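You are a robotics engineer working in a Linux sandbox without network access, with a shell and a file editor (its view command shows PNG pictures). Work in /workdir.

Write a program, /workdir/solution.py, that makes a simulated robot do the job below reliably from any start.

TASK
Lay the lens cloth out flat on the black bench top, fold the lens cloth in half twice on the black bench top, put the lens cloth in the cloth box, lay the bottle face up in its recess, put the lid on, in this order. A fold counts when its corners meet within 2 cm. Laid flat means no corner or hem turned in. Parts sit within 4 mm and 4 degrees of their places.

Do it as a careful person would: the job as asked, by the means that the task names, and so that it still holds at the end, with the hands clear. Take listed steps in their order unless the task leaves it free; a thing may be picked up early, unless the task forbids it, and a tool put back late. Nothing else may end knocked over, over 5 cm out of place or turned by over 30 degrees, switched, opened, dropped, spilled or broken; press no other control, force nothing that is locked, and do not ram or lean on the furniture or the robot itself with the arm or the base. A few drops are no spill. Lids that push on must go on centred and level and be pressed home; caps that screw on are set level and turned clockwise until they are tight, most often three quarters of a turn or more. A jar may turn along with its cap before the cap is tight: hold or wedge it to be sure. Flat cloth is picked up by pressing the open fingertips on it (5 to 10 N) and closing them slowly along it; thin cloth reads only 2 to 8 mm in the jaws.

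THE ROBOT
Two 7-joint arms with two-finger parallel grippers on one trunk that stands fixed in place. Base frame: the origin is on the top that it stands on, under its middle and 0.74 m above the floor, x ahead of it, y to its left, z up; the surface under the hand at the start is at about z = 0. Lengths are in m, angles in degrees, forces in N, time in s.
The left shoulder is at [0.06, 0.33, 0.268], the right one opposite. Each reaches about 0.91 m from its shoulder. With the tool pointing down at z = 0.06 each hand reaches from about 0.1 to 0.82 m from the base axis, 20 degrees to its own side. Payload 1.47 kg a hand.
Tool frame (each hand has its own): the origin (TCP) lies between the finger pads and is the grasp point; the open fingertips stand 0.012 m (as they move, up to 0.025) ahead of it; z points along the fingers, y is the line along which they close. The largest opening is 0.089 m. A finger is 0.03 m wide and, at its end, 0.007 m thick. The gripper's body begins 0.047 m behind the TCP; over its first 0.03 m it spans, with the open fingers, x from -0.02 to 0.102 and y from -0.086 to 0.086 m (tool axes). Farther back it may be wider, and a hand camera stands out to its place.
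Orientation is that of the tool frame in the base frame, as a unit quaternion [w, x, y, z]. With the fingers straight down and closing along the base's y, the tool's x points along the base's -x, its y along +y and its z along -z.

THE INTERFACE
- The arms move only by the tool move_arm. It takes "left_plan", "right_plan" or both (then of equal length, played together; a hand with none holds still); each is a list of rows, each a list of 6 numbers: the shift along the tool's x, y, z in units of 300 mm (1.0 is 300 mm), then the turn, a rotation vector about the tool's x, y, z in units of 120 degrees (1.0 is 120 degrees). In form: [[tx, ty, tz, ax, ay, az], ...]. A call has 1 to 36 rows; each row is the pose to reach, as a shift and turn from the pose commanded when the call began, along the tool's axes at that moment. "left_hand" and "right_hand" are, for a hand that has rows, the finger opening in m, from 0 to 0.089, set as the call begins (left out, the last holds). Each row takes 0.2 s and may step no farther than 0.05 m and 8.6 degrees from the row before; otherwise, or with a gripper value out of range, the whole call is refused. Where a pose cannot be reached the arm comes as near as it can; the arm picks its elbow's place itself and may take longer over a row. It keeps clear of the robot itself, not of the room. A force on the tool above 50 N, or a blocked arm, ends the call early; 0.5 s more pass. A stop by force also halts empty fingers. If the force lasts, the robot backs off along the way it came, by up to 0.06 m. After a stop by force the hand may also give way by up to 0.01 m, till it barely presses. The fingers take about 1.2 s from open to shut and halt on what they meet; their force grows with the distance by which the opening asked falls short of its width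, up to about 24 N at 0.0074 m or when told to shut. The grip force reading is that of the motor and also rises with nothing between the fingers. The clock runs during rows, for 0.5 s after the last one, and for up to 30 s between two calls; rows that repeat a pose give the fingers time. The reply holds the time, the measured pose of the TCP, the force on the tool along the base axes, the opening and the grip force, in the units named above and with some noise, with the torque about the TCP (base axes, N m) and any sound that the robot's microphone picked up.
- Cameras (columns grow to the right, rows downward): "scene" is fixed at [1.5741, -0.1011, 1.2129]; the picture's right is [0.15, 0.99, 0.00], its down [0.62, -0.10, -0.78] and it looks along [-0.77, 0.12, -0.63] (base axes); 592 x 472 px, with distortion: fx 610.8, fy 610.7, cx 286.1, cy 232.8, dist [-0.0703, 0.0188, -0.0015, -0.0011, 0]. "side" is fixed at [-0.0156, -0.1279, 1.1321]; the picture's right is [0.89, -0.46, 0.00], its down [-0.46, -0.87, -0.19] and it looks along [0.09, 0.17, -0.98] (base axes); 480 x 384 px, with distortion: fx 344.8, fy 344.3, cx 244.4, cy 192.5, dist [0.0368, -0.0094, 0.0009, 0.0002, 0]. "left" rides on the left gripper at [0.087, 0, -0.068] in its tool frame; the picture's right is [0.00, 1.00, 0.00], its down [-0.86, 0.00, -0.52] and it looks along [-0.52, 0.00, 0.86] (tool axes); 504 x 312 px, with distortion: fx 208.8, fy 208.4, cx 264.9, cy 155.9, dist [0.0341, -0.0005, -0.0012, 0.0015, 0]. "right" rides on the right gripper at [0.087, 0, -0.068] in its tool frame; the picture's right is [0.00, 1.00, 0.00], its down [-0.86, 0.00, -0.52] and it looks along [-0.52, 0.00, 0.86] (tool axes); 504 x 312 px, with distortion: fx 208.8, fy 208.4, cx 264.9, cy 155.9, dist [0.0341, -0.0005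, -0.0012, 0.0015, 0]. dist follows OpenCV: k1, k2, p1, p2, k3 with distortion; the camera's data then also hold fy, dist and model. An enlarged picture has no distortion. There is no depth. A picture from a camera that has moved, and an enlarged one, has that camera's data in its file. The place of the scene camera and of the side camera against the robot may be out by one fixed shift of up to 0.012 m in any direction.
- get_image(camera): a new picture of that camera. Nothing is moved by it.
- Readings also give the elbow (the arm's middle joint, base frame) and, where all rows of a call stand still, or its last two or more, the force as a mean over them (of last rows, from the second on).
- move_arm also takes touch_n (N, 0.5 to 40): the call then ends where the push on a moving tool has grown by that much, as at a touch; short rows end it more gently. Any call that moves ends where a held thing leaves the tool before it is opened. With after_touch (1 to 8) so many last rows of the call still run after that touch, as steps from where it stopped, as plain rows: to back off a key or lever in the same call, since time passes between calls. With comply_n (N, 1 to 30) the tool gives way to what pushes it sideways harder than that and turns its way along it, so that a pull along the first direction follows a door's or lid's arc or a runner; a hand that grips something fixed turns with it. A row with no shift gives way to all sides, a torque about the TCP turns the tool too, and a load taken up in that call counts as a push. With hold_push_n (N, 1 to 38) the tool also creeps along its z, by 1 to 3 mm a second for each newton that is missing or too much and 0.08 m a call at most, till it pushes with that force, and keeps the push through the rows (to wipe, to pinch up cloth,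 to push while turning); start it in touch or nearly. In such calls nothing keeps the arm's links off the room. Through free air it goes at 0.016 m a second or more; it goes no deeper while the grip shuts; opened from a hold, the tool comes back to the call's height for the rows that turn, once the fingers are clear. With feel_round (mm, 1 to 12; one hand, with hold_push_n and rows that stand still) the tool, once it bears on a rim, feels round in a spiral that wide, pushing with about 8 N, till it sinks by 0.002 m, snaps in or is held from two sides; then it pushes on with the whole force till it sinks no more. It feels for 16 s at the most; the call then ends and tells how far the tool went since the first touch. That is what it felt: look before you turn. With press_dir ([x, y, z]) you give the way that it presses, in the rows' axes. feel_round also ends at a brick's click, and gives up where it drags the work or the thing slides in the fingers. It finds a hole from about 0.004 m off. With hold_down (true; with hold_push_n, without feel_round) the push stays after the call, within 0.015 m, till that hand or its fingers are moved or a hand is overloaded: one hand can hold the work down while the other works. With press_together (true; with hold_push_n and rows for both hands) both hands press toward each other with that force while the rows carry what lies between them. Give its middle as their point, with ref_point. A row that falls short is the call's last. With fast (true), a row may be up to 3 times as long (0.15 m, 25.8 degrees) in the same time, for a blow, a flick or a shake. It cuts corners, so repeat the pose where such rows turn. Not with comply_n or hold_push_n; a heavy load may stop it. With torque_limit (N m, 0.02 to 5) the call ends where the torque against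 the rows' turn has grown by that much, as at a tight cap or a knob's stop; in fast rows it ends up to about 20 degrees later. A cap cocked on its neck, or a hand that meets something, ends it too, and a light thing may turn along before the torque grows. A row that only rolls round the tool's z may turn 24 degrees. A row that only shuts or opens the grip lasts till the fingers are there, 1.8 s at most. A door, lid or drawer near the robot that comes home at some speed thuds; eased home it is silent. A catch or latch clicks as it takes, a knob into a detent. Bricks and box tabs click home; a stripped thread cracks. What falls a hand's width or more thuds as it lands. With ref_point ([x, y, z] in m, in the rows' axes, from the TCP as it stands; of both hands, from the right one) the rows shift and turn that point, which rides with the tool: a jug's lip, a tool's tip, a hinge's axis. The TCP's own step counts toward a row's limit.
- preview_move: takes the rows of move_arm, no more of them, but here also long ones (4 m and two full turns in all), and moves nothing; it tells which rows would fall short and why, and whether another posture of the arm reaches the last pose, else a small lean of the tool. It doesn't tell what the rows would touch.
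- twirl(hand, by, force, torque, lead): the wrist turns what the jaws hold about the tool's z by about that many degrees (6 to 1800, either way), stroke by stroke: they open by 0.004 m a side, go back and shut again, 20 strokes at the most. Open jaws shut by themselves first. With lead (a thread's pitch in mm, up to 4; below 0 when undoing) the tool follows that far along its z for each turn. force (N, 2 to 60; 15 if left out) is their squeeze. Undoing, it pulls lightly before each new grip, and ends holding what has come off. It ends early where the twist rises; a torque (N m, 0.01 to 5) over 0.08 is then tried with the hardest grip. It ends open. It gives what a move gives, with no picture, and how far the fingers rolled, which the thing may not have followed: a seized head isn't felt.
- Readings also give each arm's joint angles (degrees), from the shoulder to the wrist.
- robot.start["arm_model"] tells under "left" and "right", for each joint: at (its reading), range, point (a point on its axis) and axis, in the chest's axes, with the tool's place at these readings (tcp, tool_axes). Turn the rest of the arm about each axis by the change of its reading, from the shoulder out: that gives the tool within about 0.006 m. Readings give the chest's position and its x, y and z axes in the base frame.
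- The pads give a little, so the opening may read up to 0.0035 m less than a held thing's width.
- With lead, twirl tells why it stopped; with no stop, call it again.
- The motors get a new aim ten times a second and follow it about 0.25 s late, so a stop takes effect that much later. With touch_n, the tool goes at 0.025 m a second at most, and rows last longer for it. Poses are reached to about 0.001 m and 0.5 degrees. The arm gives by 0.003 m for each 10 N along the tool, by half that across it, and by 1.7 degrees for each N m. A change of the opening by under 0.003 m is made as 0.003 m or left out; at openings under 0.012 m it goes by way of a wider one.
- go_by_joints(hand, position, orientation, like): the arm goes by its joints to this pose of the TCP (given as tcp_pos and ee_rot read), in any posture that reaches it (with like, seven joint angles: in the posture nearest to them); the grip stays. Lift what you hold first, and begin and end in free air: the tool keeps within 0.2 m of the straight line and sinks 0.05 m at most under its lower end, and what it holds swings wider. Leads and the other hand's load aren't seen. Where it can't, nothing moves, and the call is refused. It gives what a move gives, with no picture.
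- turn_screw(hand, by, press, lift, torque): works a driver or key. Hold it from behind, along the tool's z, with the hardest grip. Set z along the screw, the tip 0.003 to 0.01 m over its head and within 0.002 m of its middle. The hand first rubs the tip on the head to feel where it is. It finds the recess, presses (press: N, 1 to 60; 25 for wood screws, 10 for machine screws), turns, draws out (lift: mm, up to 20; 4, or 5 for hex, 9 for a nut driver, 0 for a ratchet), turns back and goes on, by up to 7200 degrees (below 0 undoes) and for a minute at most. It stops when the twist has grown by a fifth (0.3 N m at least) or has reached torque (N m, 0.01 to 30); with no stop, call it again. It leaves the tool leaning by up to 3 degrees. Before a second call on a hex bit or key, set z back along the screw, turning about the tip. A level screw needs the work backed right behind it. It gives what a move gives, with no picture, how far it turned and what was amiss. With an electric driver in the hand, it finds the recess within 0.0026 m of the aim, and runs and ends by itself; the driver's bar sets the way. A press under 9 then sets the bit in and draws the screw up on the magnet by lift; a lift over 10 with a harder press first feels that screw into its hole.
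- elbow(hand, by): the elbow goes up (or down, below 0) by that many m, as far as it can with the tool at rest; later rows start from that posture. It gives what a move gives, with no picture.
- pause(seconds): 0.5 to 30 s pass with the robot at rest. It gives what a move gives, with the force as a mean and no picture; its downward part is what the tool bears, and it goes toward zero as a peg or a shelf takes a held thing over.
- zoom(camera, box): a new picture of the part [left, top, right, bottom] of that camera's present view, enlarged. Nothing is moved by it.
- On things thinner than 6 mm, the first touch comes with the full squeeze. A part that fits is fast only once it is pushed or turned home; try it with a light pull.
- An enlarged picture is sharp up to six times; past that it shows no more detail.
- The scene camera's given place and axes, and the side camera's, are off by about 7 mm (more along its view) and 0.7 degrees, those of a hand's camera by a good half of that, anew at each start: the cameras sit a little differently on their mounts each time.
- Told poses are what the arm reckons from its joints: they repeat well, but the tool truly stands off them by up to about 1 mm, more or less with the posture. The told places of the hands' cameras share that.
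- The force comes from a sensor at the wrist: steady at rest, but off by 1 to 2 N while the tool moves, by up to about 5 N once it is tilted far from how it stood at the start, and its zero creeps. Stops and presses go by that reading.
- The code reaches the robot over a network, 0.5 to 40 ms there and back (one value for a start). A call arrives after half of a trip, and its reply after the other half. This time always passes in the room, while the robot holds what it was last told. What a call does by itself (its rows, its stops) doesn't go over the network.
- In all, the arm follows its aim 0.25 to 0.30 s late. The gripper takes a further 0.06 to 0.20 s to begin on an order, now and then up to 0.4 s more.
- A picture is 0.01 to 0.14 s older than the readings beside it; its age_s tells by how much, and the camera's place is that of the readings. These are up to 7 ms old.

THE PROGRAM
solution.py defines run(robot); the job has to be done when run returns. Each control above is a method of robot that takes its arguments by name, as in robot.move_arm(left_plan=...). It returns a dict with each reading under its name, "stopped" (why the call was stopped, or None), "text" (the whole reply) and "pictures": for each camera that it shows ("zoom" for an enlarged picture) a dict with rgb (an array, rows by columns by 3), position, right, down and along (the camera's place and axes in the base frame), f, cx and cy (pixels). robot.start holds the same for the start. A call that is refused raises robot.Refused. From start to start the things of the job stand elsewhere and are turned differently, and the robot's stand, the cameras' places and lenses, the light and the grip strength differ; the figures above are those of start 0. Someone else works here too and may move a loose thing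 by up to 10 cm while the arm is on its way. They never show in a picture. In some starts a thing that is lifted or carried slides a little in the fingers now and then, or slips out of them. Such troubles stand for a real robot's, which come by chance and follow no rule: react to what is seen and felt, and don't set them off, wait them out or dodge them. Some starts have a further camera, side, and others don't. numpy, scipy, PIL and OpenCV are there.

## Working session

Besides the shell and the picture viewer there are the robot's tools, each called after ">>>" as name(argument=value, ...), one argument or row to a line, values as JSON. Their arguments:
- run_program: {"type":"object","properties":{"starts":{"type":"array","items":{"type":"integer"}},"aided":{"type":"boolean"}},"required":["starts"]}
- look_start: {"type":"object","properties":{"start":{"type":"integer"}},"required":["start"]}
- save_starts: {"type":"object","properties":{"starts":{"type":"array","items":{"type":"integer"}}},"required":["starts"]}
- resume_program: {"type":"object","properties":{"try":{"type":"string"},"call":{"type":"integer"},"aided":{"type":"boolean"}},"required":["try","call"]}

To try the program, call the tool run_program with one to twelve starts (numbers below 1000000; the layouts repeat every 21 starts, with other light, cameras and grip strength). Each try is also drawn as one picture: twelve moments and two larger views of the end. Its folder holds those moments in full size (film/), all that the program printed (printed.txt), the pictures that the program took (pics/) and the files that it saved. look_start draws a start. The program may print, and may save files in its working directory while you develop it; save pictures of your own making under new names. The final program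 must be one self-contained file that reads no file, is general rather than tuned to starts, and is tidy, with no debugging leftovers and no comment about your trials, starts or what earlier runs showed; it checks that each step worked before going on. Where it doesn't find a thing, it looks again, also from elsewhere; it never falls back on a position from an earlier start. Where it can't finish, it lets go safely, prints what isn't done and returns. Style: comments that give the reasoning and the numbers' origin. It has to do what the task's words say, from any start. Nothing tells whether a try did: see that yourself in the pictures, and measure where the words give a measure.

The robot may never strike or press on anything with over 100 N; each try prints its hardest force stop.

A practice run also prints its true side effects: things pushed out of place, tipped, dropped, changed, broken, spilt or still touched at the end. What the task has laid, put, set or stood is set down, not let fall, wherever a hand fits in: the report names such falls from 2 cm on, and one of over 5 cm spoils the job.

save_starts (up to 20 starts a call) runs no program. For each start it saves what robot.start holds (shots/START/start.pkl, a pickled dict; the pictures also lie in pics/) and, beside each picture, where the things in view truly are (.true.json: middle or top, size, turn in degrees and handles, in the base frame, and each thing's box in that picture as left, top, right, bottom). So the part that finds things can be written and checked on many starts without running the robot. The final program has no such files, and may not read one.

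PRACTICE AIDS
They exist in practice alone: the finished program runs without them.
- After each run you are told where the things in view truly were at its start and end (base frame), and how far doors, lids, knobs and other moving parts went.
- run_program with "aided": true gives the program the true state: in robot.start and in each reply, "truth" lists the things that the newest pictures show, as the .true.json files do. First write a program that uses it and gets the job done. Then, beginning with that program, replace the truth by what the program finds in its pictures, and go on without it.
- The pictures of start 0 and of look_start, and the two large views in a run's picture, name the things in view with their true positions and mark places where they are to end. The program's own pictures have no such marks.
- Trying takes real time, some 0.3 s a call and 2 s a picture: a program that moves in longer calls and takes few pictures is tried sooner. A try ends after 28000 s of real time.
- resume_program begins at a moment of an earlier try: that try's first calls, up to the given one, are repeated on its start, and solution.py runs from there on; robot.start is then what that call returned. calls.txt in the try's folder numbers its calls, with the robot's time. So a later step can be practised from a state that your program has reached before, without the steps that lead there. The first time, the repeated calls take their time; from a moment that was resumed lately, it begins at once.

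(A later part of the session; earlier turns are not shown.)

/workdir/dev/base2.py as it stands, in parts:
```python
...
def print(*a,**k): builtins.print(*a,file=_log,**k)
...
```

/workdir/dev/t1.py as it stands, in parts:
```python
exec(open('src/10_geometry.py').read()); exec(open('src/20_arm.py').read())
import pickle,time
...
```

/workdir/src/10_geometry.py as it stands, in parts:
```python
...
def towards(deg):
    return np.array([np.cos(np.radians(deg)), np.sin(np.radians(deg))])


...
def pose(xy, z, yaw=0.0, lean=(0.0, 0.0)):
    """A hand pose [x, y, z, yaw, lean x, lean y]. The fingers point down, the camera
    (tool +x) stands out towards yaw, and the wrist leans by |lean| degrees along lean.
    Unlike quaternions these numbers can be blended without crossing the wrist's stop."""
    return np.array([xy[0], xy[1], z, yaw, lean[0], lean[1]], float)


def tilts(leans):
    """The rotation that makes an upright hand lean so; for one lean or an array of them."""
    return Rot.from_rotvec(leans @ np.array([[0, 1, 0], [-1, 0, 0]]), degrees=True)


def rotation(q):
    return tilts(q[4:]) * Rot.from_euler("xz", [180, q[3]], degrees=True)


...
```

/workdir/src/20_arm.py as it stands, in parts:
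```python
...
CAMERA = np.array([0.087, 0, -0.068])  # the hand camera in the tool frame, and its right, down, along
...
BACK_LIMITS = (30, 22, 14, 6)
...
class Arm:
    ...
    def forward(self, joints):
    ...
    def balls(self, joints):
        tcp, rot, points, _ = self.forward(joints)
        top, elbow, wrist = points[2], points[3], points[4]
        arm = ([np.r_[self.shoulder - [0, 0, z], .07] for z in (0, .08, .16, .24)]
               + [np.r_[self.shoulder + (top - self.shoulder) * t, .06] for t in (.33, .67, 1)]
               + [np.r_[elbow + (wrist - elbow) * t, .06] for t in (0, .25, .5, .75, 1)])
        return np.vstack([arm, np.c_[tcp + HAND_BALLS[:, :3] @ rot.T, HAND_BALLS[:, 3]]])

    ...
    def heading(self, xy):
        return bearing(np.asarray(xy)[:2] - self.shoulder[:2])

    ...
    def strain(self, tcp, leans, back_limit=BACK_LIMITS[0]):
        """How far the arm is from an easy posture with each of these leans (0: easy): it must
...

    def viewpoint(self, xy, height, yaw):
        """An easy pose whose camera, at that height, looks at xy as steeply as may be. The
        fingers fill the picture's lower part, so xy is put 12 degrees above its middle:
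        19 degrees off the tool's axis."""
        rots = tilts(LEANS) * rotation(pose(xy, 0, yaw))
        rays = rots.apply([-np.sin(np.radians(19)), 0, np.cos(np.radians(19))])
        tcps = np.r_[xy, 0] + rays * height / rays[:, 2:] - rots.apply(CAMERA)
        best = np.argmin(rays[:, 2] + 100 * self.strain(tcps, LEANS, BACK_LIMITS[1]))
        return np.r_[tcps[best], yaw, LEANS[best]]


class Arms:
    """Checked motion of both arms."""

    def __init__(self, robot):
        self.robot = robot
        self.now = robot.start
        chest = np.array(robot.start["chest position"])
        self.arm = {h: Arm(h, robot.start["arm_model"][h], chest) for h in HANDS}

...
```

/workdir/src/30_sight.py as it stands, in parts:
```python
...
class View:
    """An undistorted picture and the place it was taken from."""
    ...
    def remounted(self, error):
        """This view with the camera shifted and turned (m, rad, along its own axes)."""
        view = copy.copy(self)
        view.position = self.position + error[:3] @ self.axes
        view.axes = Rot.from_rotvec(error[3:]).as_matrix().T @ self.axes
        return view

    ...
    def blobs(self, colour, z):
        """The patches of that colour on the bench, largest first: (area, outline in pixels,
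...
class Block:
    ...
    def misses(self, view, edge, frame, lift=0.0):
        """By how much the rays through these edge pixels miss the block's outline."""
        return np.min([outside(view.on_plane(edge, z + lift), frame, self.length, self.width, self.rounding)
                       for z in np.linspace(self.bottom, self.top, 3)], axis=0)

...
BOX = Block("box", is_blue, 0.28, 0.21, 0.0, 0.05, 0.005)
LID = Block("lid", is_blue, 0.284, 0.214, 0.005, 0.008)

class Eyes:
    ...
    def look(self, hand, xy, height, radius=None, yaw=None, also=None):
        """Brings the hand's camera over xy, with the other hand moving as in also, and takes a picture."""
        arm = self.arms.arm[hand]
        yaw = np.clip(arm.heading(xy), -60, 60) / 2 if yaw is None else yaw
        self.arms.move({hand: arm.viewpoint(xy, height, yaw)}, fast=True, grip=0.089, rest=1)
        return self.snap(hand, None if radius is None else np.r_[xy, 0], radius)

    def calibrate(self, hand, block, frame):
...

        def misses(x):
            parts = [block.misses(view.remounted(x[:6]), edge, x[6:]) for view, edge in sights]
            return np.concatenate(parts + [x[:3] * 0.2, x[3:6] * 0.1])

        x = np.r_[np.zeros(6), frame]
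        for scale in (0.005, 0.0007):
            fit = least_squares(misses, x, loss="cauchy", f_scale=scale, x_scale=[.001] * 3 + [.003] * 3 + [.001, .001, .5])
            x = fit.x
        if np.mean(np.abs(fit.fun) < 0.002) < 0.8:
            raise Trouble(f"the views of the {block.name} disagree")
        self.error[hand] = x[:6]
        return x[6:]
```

View /workdir/runs/021_start0/film.png

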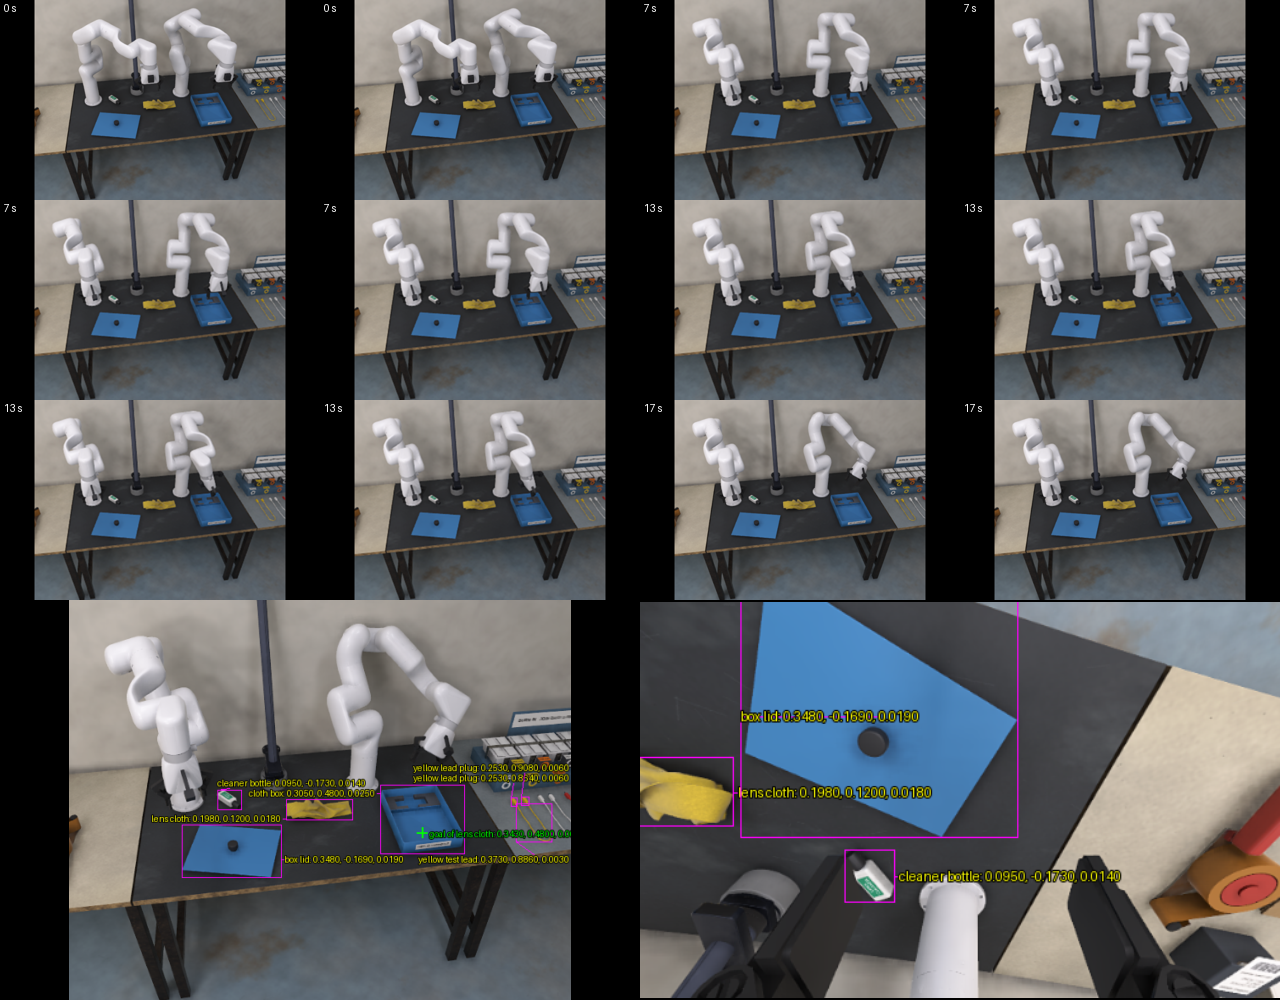

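```bash
cd /workdir && python3 - <<'E'
s=open('src/20_arm.py').read()
s=s.replace('''        tcp, rot, points, _ = self.forward(joints)
        top, elbow, wrist = points[2], points[3], points[4]
        arm = ([np.r_[self.shoulder - [0, 0, z], .07] for z in (0, .08, .16, .24)]
               + [np.r_[self.shoulder + (top - self.shoulder) * t, .06] for t in (.33, .67, 1)]
               + [np.r_[elbow + (wrist - elbow) * t, .06] for t in (0, .25, .5, .75, 1)])
''','''        """Column, upper arm, elbow housings, forearm and hand, as balls."""
        tcp, rot, points, axes = self.forward(joints)
        top, elbow, wrist = points[2], points[3], points[4]
        arm = ([np.r_[self.shoulder - [0, 0, z], .07] for z in (0, .08, .16, .24)]
               + [np.r_[self.shoulder + (top - self.shoulder) * t, .06] for t in (.33, .67, 1)]
               + [np.r_[elbow + side * axes[3], .055] for side in (-.06, .06)]
               + [np.r_[elbow + (wrist - elbow) * t, .06] for t in (.2, .4, .6, .8, 1)])
''')
i=s.index('    def viewpoint'); j=s.index('class Arms')
s=s[:i]+'''    def viewpoint(self, xy, height, yaw):
        """An easy pose whose camera, at that height, looks steeply down at xy. The fingers
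        fill the picture's lower part, so xy is put 12 degrees above its middle, which is
        19 degrees off the tool's axis."""
        outward = np.arange(-24, 41, 2.0)
        leans = outward[:, None] * towards(self.heading(xy))
        rots = tilts(leans) * rotation(pose(xy, 0, yaw))
        rays = rots.apply([-np.sin(np.radians(19)), 0, np.cos(np.radians(19))])
        tcps = np.r_[xy, 0] + rays * height / rays[:, 2:] - rots.apply(CAMERA)
        best = np.argmin(rays[:, 2] + 100 * self.strain(tcps, leans, BACK_LIMITS[1]))
        return np.r_[tcps[best], yaw, leans[best]]


'''+s[j:]
open('src/20_arm.py','w').write(s)
s=open('src/30_sight.py').read()
s=s.replace('''        yaw = np.clip(arm.heading(xy), -60, 60) / 2 if yaw is None else yaw
''','''        yaw = arm.heading(xy) if yaw is None else yaw
''')
s=s.replace('''        def misses(x):
            parts = [block.misses(view.remounted(x[:6]), edge, x[6:]) for view, edge in sights]
            return np.concatenate(parts + [x[:3] * 0.2, x[3:6] * 0.1])

        x = np.r_[np.zeros(6), frame]
        for scale in (0.005, 0.0007):
            fit = least_squares(misses, x, loss="cauchy", f_scale=scale, x_scale=[.001] * 3 + [.003] * 3 + [.001, .001, .5])
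            x = fit.x
        if np.mean(np.abs(fit.fun) < 0.002) < 0.8:
''','''        def misses(x):
            return np.concatenate([block.misses(view.remounted(x[:6]), edge, x[6:]) for view, edge in sights])

        def costs(x, scale):
            # stray pixels saturate; the edges count as some 30 readings good to 0.5 mm
            edges = scale * np.arctan(misses(x) / scale)
            return np.r_[edges / 0.0005 * np.sqrt(30 / len(edges)), x[:3] / 0.004, x[3:6] / np.radians(0.4)]

        x = np.r_[np.zeros(6), frame]
        for scale in (0.005, 0.001):
            x = least_squares(costs, x, args=(scale,), x_scale=[.001] * 3 + [.003] * 3 + [.001, .001, .5]).x
        if np.mean(np.abs(misses(x)) < 0.002) < 0.8:
''')
open('src/30_sight.py','w').write(s)
E
cat > /tmp/a.py <<'E'
import pickle,numpy as np,glob
for f in sorted(glob.glob('src/*.py')): exec(open(f).read())
np.set_printoptions(precision=4,suppress=True,linewidth=200)
for st,ks,B,n in [(5,(17,19,21),LID,'box lid'),(2,(17,19,21),LID,'box lid'),(5,(6,8,10),BOX,'cloth box'),(2,(6,8,10),BOX,'cloth box'),(0,(6,8,10),BOX,'cloth box'),(10,(6,8,10),BOX,'cloth box')]:
    S=[]
    for k in ks:
        p,t=pickle.load(open(glob.glob(f'runs/021_start{st}/s{k:03d}_*.pkl')[0],'rb')); v=View(p); t=t[n]
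        a,e,tr=v.blobs(is_blue,B.top)[0]; S.append((v,e[tr][::3]))
    F=np.r_[t['centre'][:2],t['yaw']+90]
    for free in (0,1):
        def mis(x):
            b=copy.copy(B)
            if free: b.top+=x[9]; b.bottom+=x[9]*(B is LID); b.length+=x[10]; b.width+=x[10]
            return np.concatenate([b.misses(v.remounted(x[:6]),e,x[6:9]) for v,e in S])
        def costs(x,sc):
            e=sc*np.arctan(mis(x)/sc); return np.r_[e/0.0005*np.sqrt(30/len(e)),x[:3]/.004,x[3:6]/np.radians(.4),x[9:]/0.004]
        x=np.r_[np.zeros(6),F,0,0]
        for sc in (.005,.001): x=least_squares(costs,x,args=(sc,),x_scale=[.001]*3+[.003]*3+[.001,.001,.5,.001,.001]).x
        m=mis(x); print(st,B.name,'mm',x[:3]*1e3,'deg',np.degrees(x[3:6]),'dF',x[6:9]-F,'z,size',x[9:]*1e3,'rms',np.sqrt(np.mean(np.minimum(m**2,4e-6)))*1e3)
E
python3 /tmp/a.py
```

```text
5 lid mm [-0.166  -3.5209  1.4014] deg [0.2707 0.0266 0.3753] dF [-0.0017 -0.0006 -0.6702] z,size [0. 0.] rms 0.6209208380542566
5 lid mm [-0.0793 -1.3563 -0.1737] deg [0.5452 0.0511 0.0154] dF [-0.0009 -0.0006 -0.3426] z,size [ 3.5601 -1.2733] rms 0.39906947138051496
2 lid mm [-1.0998 -0.4856  5.5838] deg [-0.072  -0.0066  0.2194] dF [-0.0001  0.0013 -0.4446] z,size [0. 0.] rms 1.0994133254948708
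2 lid mm [-1.5228  0.9469 -1.5394] deg [-0.0595 -0.0647  0.1731] dF [ 0.0014  0.0014 -0.4614] z,size [3.5538 2.6425] rms 1.0057143962090476
5 box mm [ 0.5728 -0.9512  5.3363] deg [0.1687 0.0964 0.0821] dF [-0.0006  0.0001 -0.0633] z,size [0. 0.] rms 0.5097191797621735
5 box mm [ 0.3598 -0.2183  2.6434] deg [0.2041 0.1379 0.1666] dF [-0.0003  0.0001 -0.1307] z,size [0.8234 1.6545] rms 0.49819181524942324
2 box mm [-1.7454  2.4023 -6.2985] deg [-0.0746 -0.0451  0.0488] dF [-0.0003  0.0001 -0.1415] z,size [0. 0.] rms 0.6125380154281617
2 box mm [-2.0981  2.5979 -4.4635] deg [-0.0043 -0.0078  0.0168] dF [-0.0008  0.     -0.1064] z,size [-1.631   0.0491] rms 0.6129635978525431
0 box mm [-0.3396 -2.1184  7.4474] deg [-0.0721 -0.1392  0.0671] dF [-0.0015  0.0009 -0.1761] z,size [0. 0.] rms 0.4736141672520842
0 box mm [-0.9995 -1.5558  5.5116] deg [-0.0345 -0.0255  0.115 ] dF [-0.0014  0.0009 -0.2089] z,size [-0.0366  1.8443] rms 0.47272065096576954
10 box mm [-2.8685 -0.1833 -1.6702] deg [0.0076 0.0445 0.0352] dF [-0.0006 -0.0009 -0.0885] z,size [0. 0.] rms 0.49969057133001793
10 box mm [-1.797  -0.3393 -0.6665] deg [ 0.0289 -0.1027 -0.0277] dF [-0.001  -0.0006 -0.0327] z,size [-2.1054  1.0285] rms 0.43826112501024267
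```

```bash
cd /workdir && sed -i 's/LID = Block("lid", is_blue, 0.284, 0.214, 0.005, 0.008)/LID = Block("lid", is_blue, 0.284, 0.214, 0.008, 0.012)/' src/30_sight.py && cat >> /tmp/a.py <<'E'
    if B is LID:
        ims=[]
        for v,e in S:
            m=B.misses(v.remounted(x[:6]),e,x[6:9]); im=cv2.resize(v.rgb.astype(np.uint8),None,fx=1.2,fy=1.2)
            for u,d in zip(e,m): cv2.circle(im,(int(u[0]*1.2),int(u[1]*1.2)),2,(255,0,0) if d>0.001 else (255,255,0) if d<-0.001 else (0,255,0),-1)
            ims.append(im)
        cv2.imwrite(f'/tmp/r{st}.png',np.hstack(ims)[:,:,::-1])
E
python3 /tmp/a.py | head -4; python3 -c "
import cv2,numpy as np
cv2.imwrite('/tmp/m.png',np.vstack([cv2.imread('/tmp/r5.png'),cv2.imread('/tmp/r2.png')]))"
```

```text
5 lid mm [-0.5043 -1.0842 -2.2494] deg [0.529  0.0949 0.0483] dF [-0.0007 -0.0006 -0.3642] z,size [0. 0.] rms 0.40820681425710753
5 lid mm [-0.1064 -1.2419 -0.4233] deg [ 0.5548  0.0561 -0.0054] dF [-0.0008 -0.0006 -0.3224] z,size [-0.1847 -1.2744] rms 0.39564964514358286
2 lid mm [-1.7914 -0.3101  1.3205] deg [-0.165  -0.0156  0.1798] dF [ 0.0016  0.0014 -0.4667] z,size [0. 0.] rms 1.0347255613476414
2 lid mm [-1.6504  0.9383 -1.9775] deg [-0.0731 -0.0526  0.163 ] dF [ 0.0015  0.0014 -0.454 ] z,size [0.0245 2.5943] rms 1.004095835780384
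```

View /tmp/m.png

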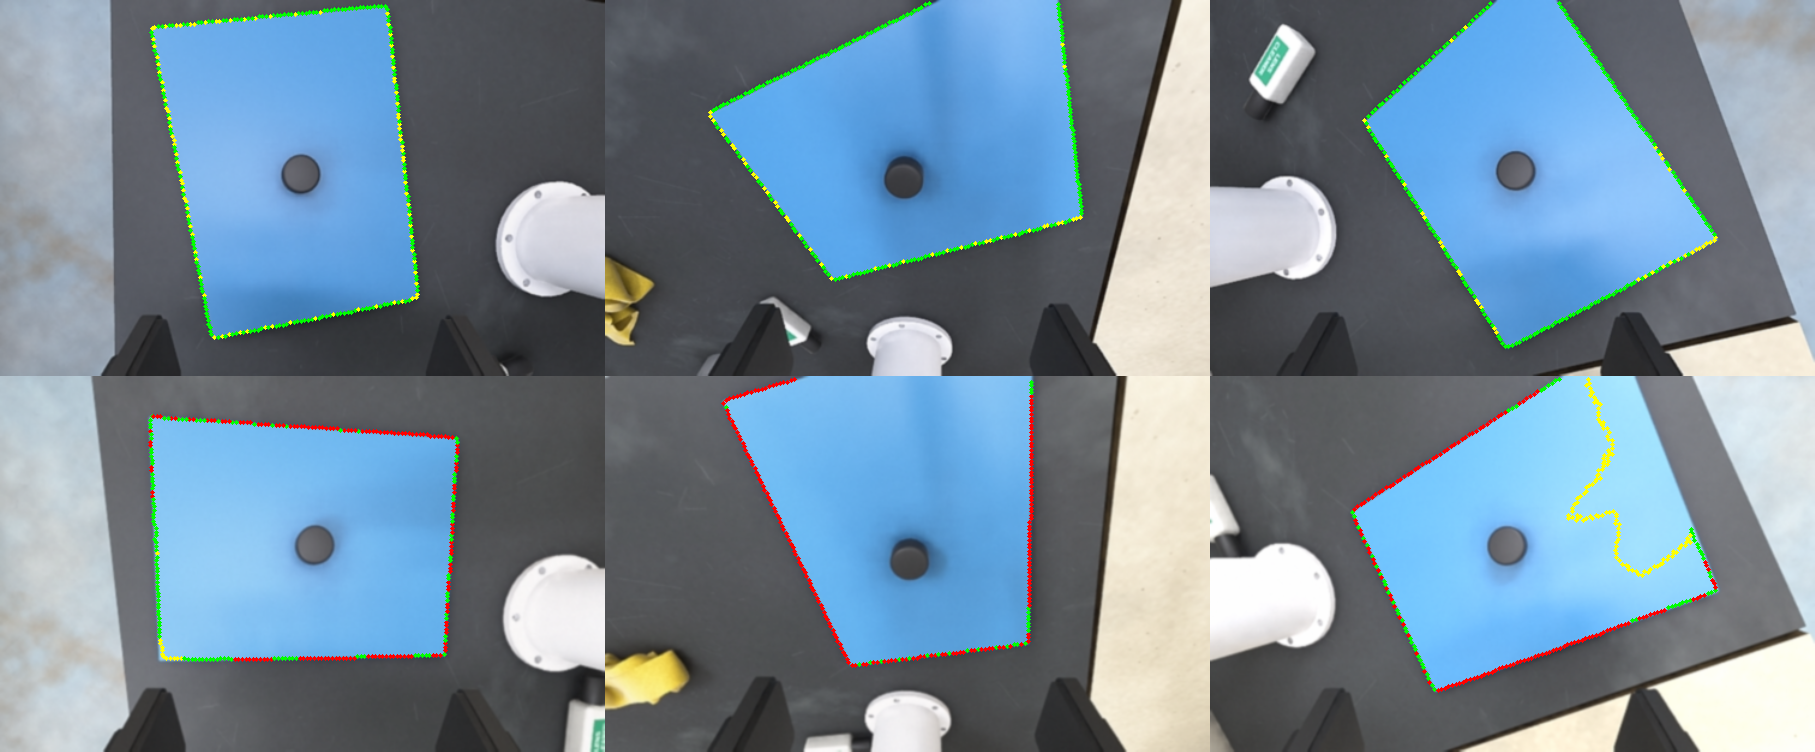

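```bash
cd /workdir && cat > /tmp/b.py <<'E'
import pickle,numpy as np,glob,json
for f in sorted(glob.glob('src/*.py')): exec(open(f).read())
np.set_printoptions(precision=2,suppress=True,linewidth=200)
p,t=pickle.load(open('runs/021_start2/s021_right.pkl','rb')); im=p['rgb']
print(im[60,350],im[100,370],im[200,200],'bench',im[280,100],im[50,420],'floor',im[20,490])
for s in range(21):
    st=pickle.load(open(f'shots/{s}/start.pkl','rb'))
    out=[]
    for cam in ('left','right'):
        p=st['pictures'][cam]; v=View(p)
        T={t['name']:t for f in glob.glob(f'shots/{s}/pics/*.true.json') for t in json.load(open(f))['things'] if 'centre' in t}
        f=v.rgb.reshape(-1,3); m=(f.max(1)<130)&(f.max(1)>35)&(np.ptp(f,axis=1)<0.25*f.max(1))
        w=np.median(f[m],axis=0); 
        bl=f[(f[:,2]-f[:,0]>0.3*f[:,2])&(f[:,2]>100)]
        out.append('%s bench %s blue %s'%(cam,w.round(),np.median(bl,axis=0).round() if len(bl) else None))
    print(s,*out)
E
python3 /tmp/b.py
```

```text
[160 225 255] [163 226 255] [121 200 255] bench [55 55 56] [125 128 133] floor [227 233 235]
0 left bench [70. 72. 78.] blue [ 63. 107. 160.] right bench [72. 73. 77.] blue [ 86. 139. 193.]
1 left bench [87. 87. 89.] blue [ 91. 143. 197.] right bench [86. 86. 89.] blue [ 99. 162. 223.]
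2 left bench [94. 96. 99.] blue [ 97. 162. 222.] right bench [94. 96. 99.] blue [116. 192. 254.]
3 left bench [85. 83. 83.] blue [ 69. 126. 175.] right bench [64. 63. 63.] blue [ 75. 134. 183.]
4 left bench [72. 77. 81.] blue [ 73. 136. 203.] right bench [81. 77. 74.] blue [143. 203. 255.]
5 left bench [75. 79. 85.] blue [ 64. 114. 167.] right bench [73. 76. 81.] blue [ 93. 153. 214.]
6 left bench [84. 85. 90.] blue [107. 160. 217.] right bench [83. 83. 85.] blue [105. 169. 225.]
7 left bench [84. 85. 91.] blue [ 56. 101. 151.] right bench [59. 60. 64.] blue [ 81. 127. 175.]
8 left bench [69. 68. 69.] blue [ 74. 119. 160.] right bench [76. 80. 84.] blue [ 83. 149. 210.]
9 left bench [93. 92. 91.] blue [ 87. 152. 205.] right bench [75. 75. 77.] blue [102. 156. 210.]
10 left bench [92. 93. 93.] blue [ 69. 126. 175.] right bench [66. 68. 67.] blue [ 95. 140. 180.]
11 left bench [90. 88. 90.] blue [ 98. 149. 205.] right bench [87. 86. 88.] blue [121. 186. 246.]
12 left bench [84. 83. 80.] blue [ 85. 130. 170.] right bench [73. 74. 72.] blue [100. 158. 203.]
13 left bench [ 92. 100. 109.] blue [ 78. 151. 222.] right bench [65. 71. 77.] blue [ 91. 148. 205.]
14 left bench [79. 78. 79.] blue [ 86. 140. 190.] right bench [75. 77. 80.] blue [ 87. 155. 217.]
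15 left bench [84. 86. 88.] blue [ 75. 137. 191.] right bench [64. 65. 65.] blue [ 93. 135. 175.]
16 left bench [80. 81. 81.] blue [ 85. 134. 182.] right bench [77. 77. 80.] blue [ 92. 150. 206.]
17 left bench [77. 76. 76.] blue [ 88. 130. 171.] right bench [73. 74. 76.] blue [ 78. 133. 181.]
18 left bench [82. 86. 90.] blue [ 64. 123. 177.] right bench [62. 65. 68.] blue [ 91. 139. 189.]
19 left bench [78. 80. 85.] blue [ 78. 130. 185.] right bench [70. 72. 73.] blue [ 61. 113. 157.]
20 left bench [89. 89. 87.] blue [ 71. 131. 179.] right bench [75. 77. 76.] blue [106. 162. 211.]
```

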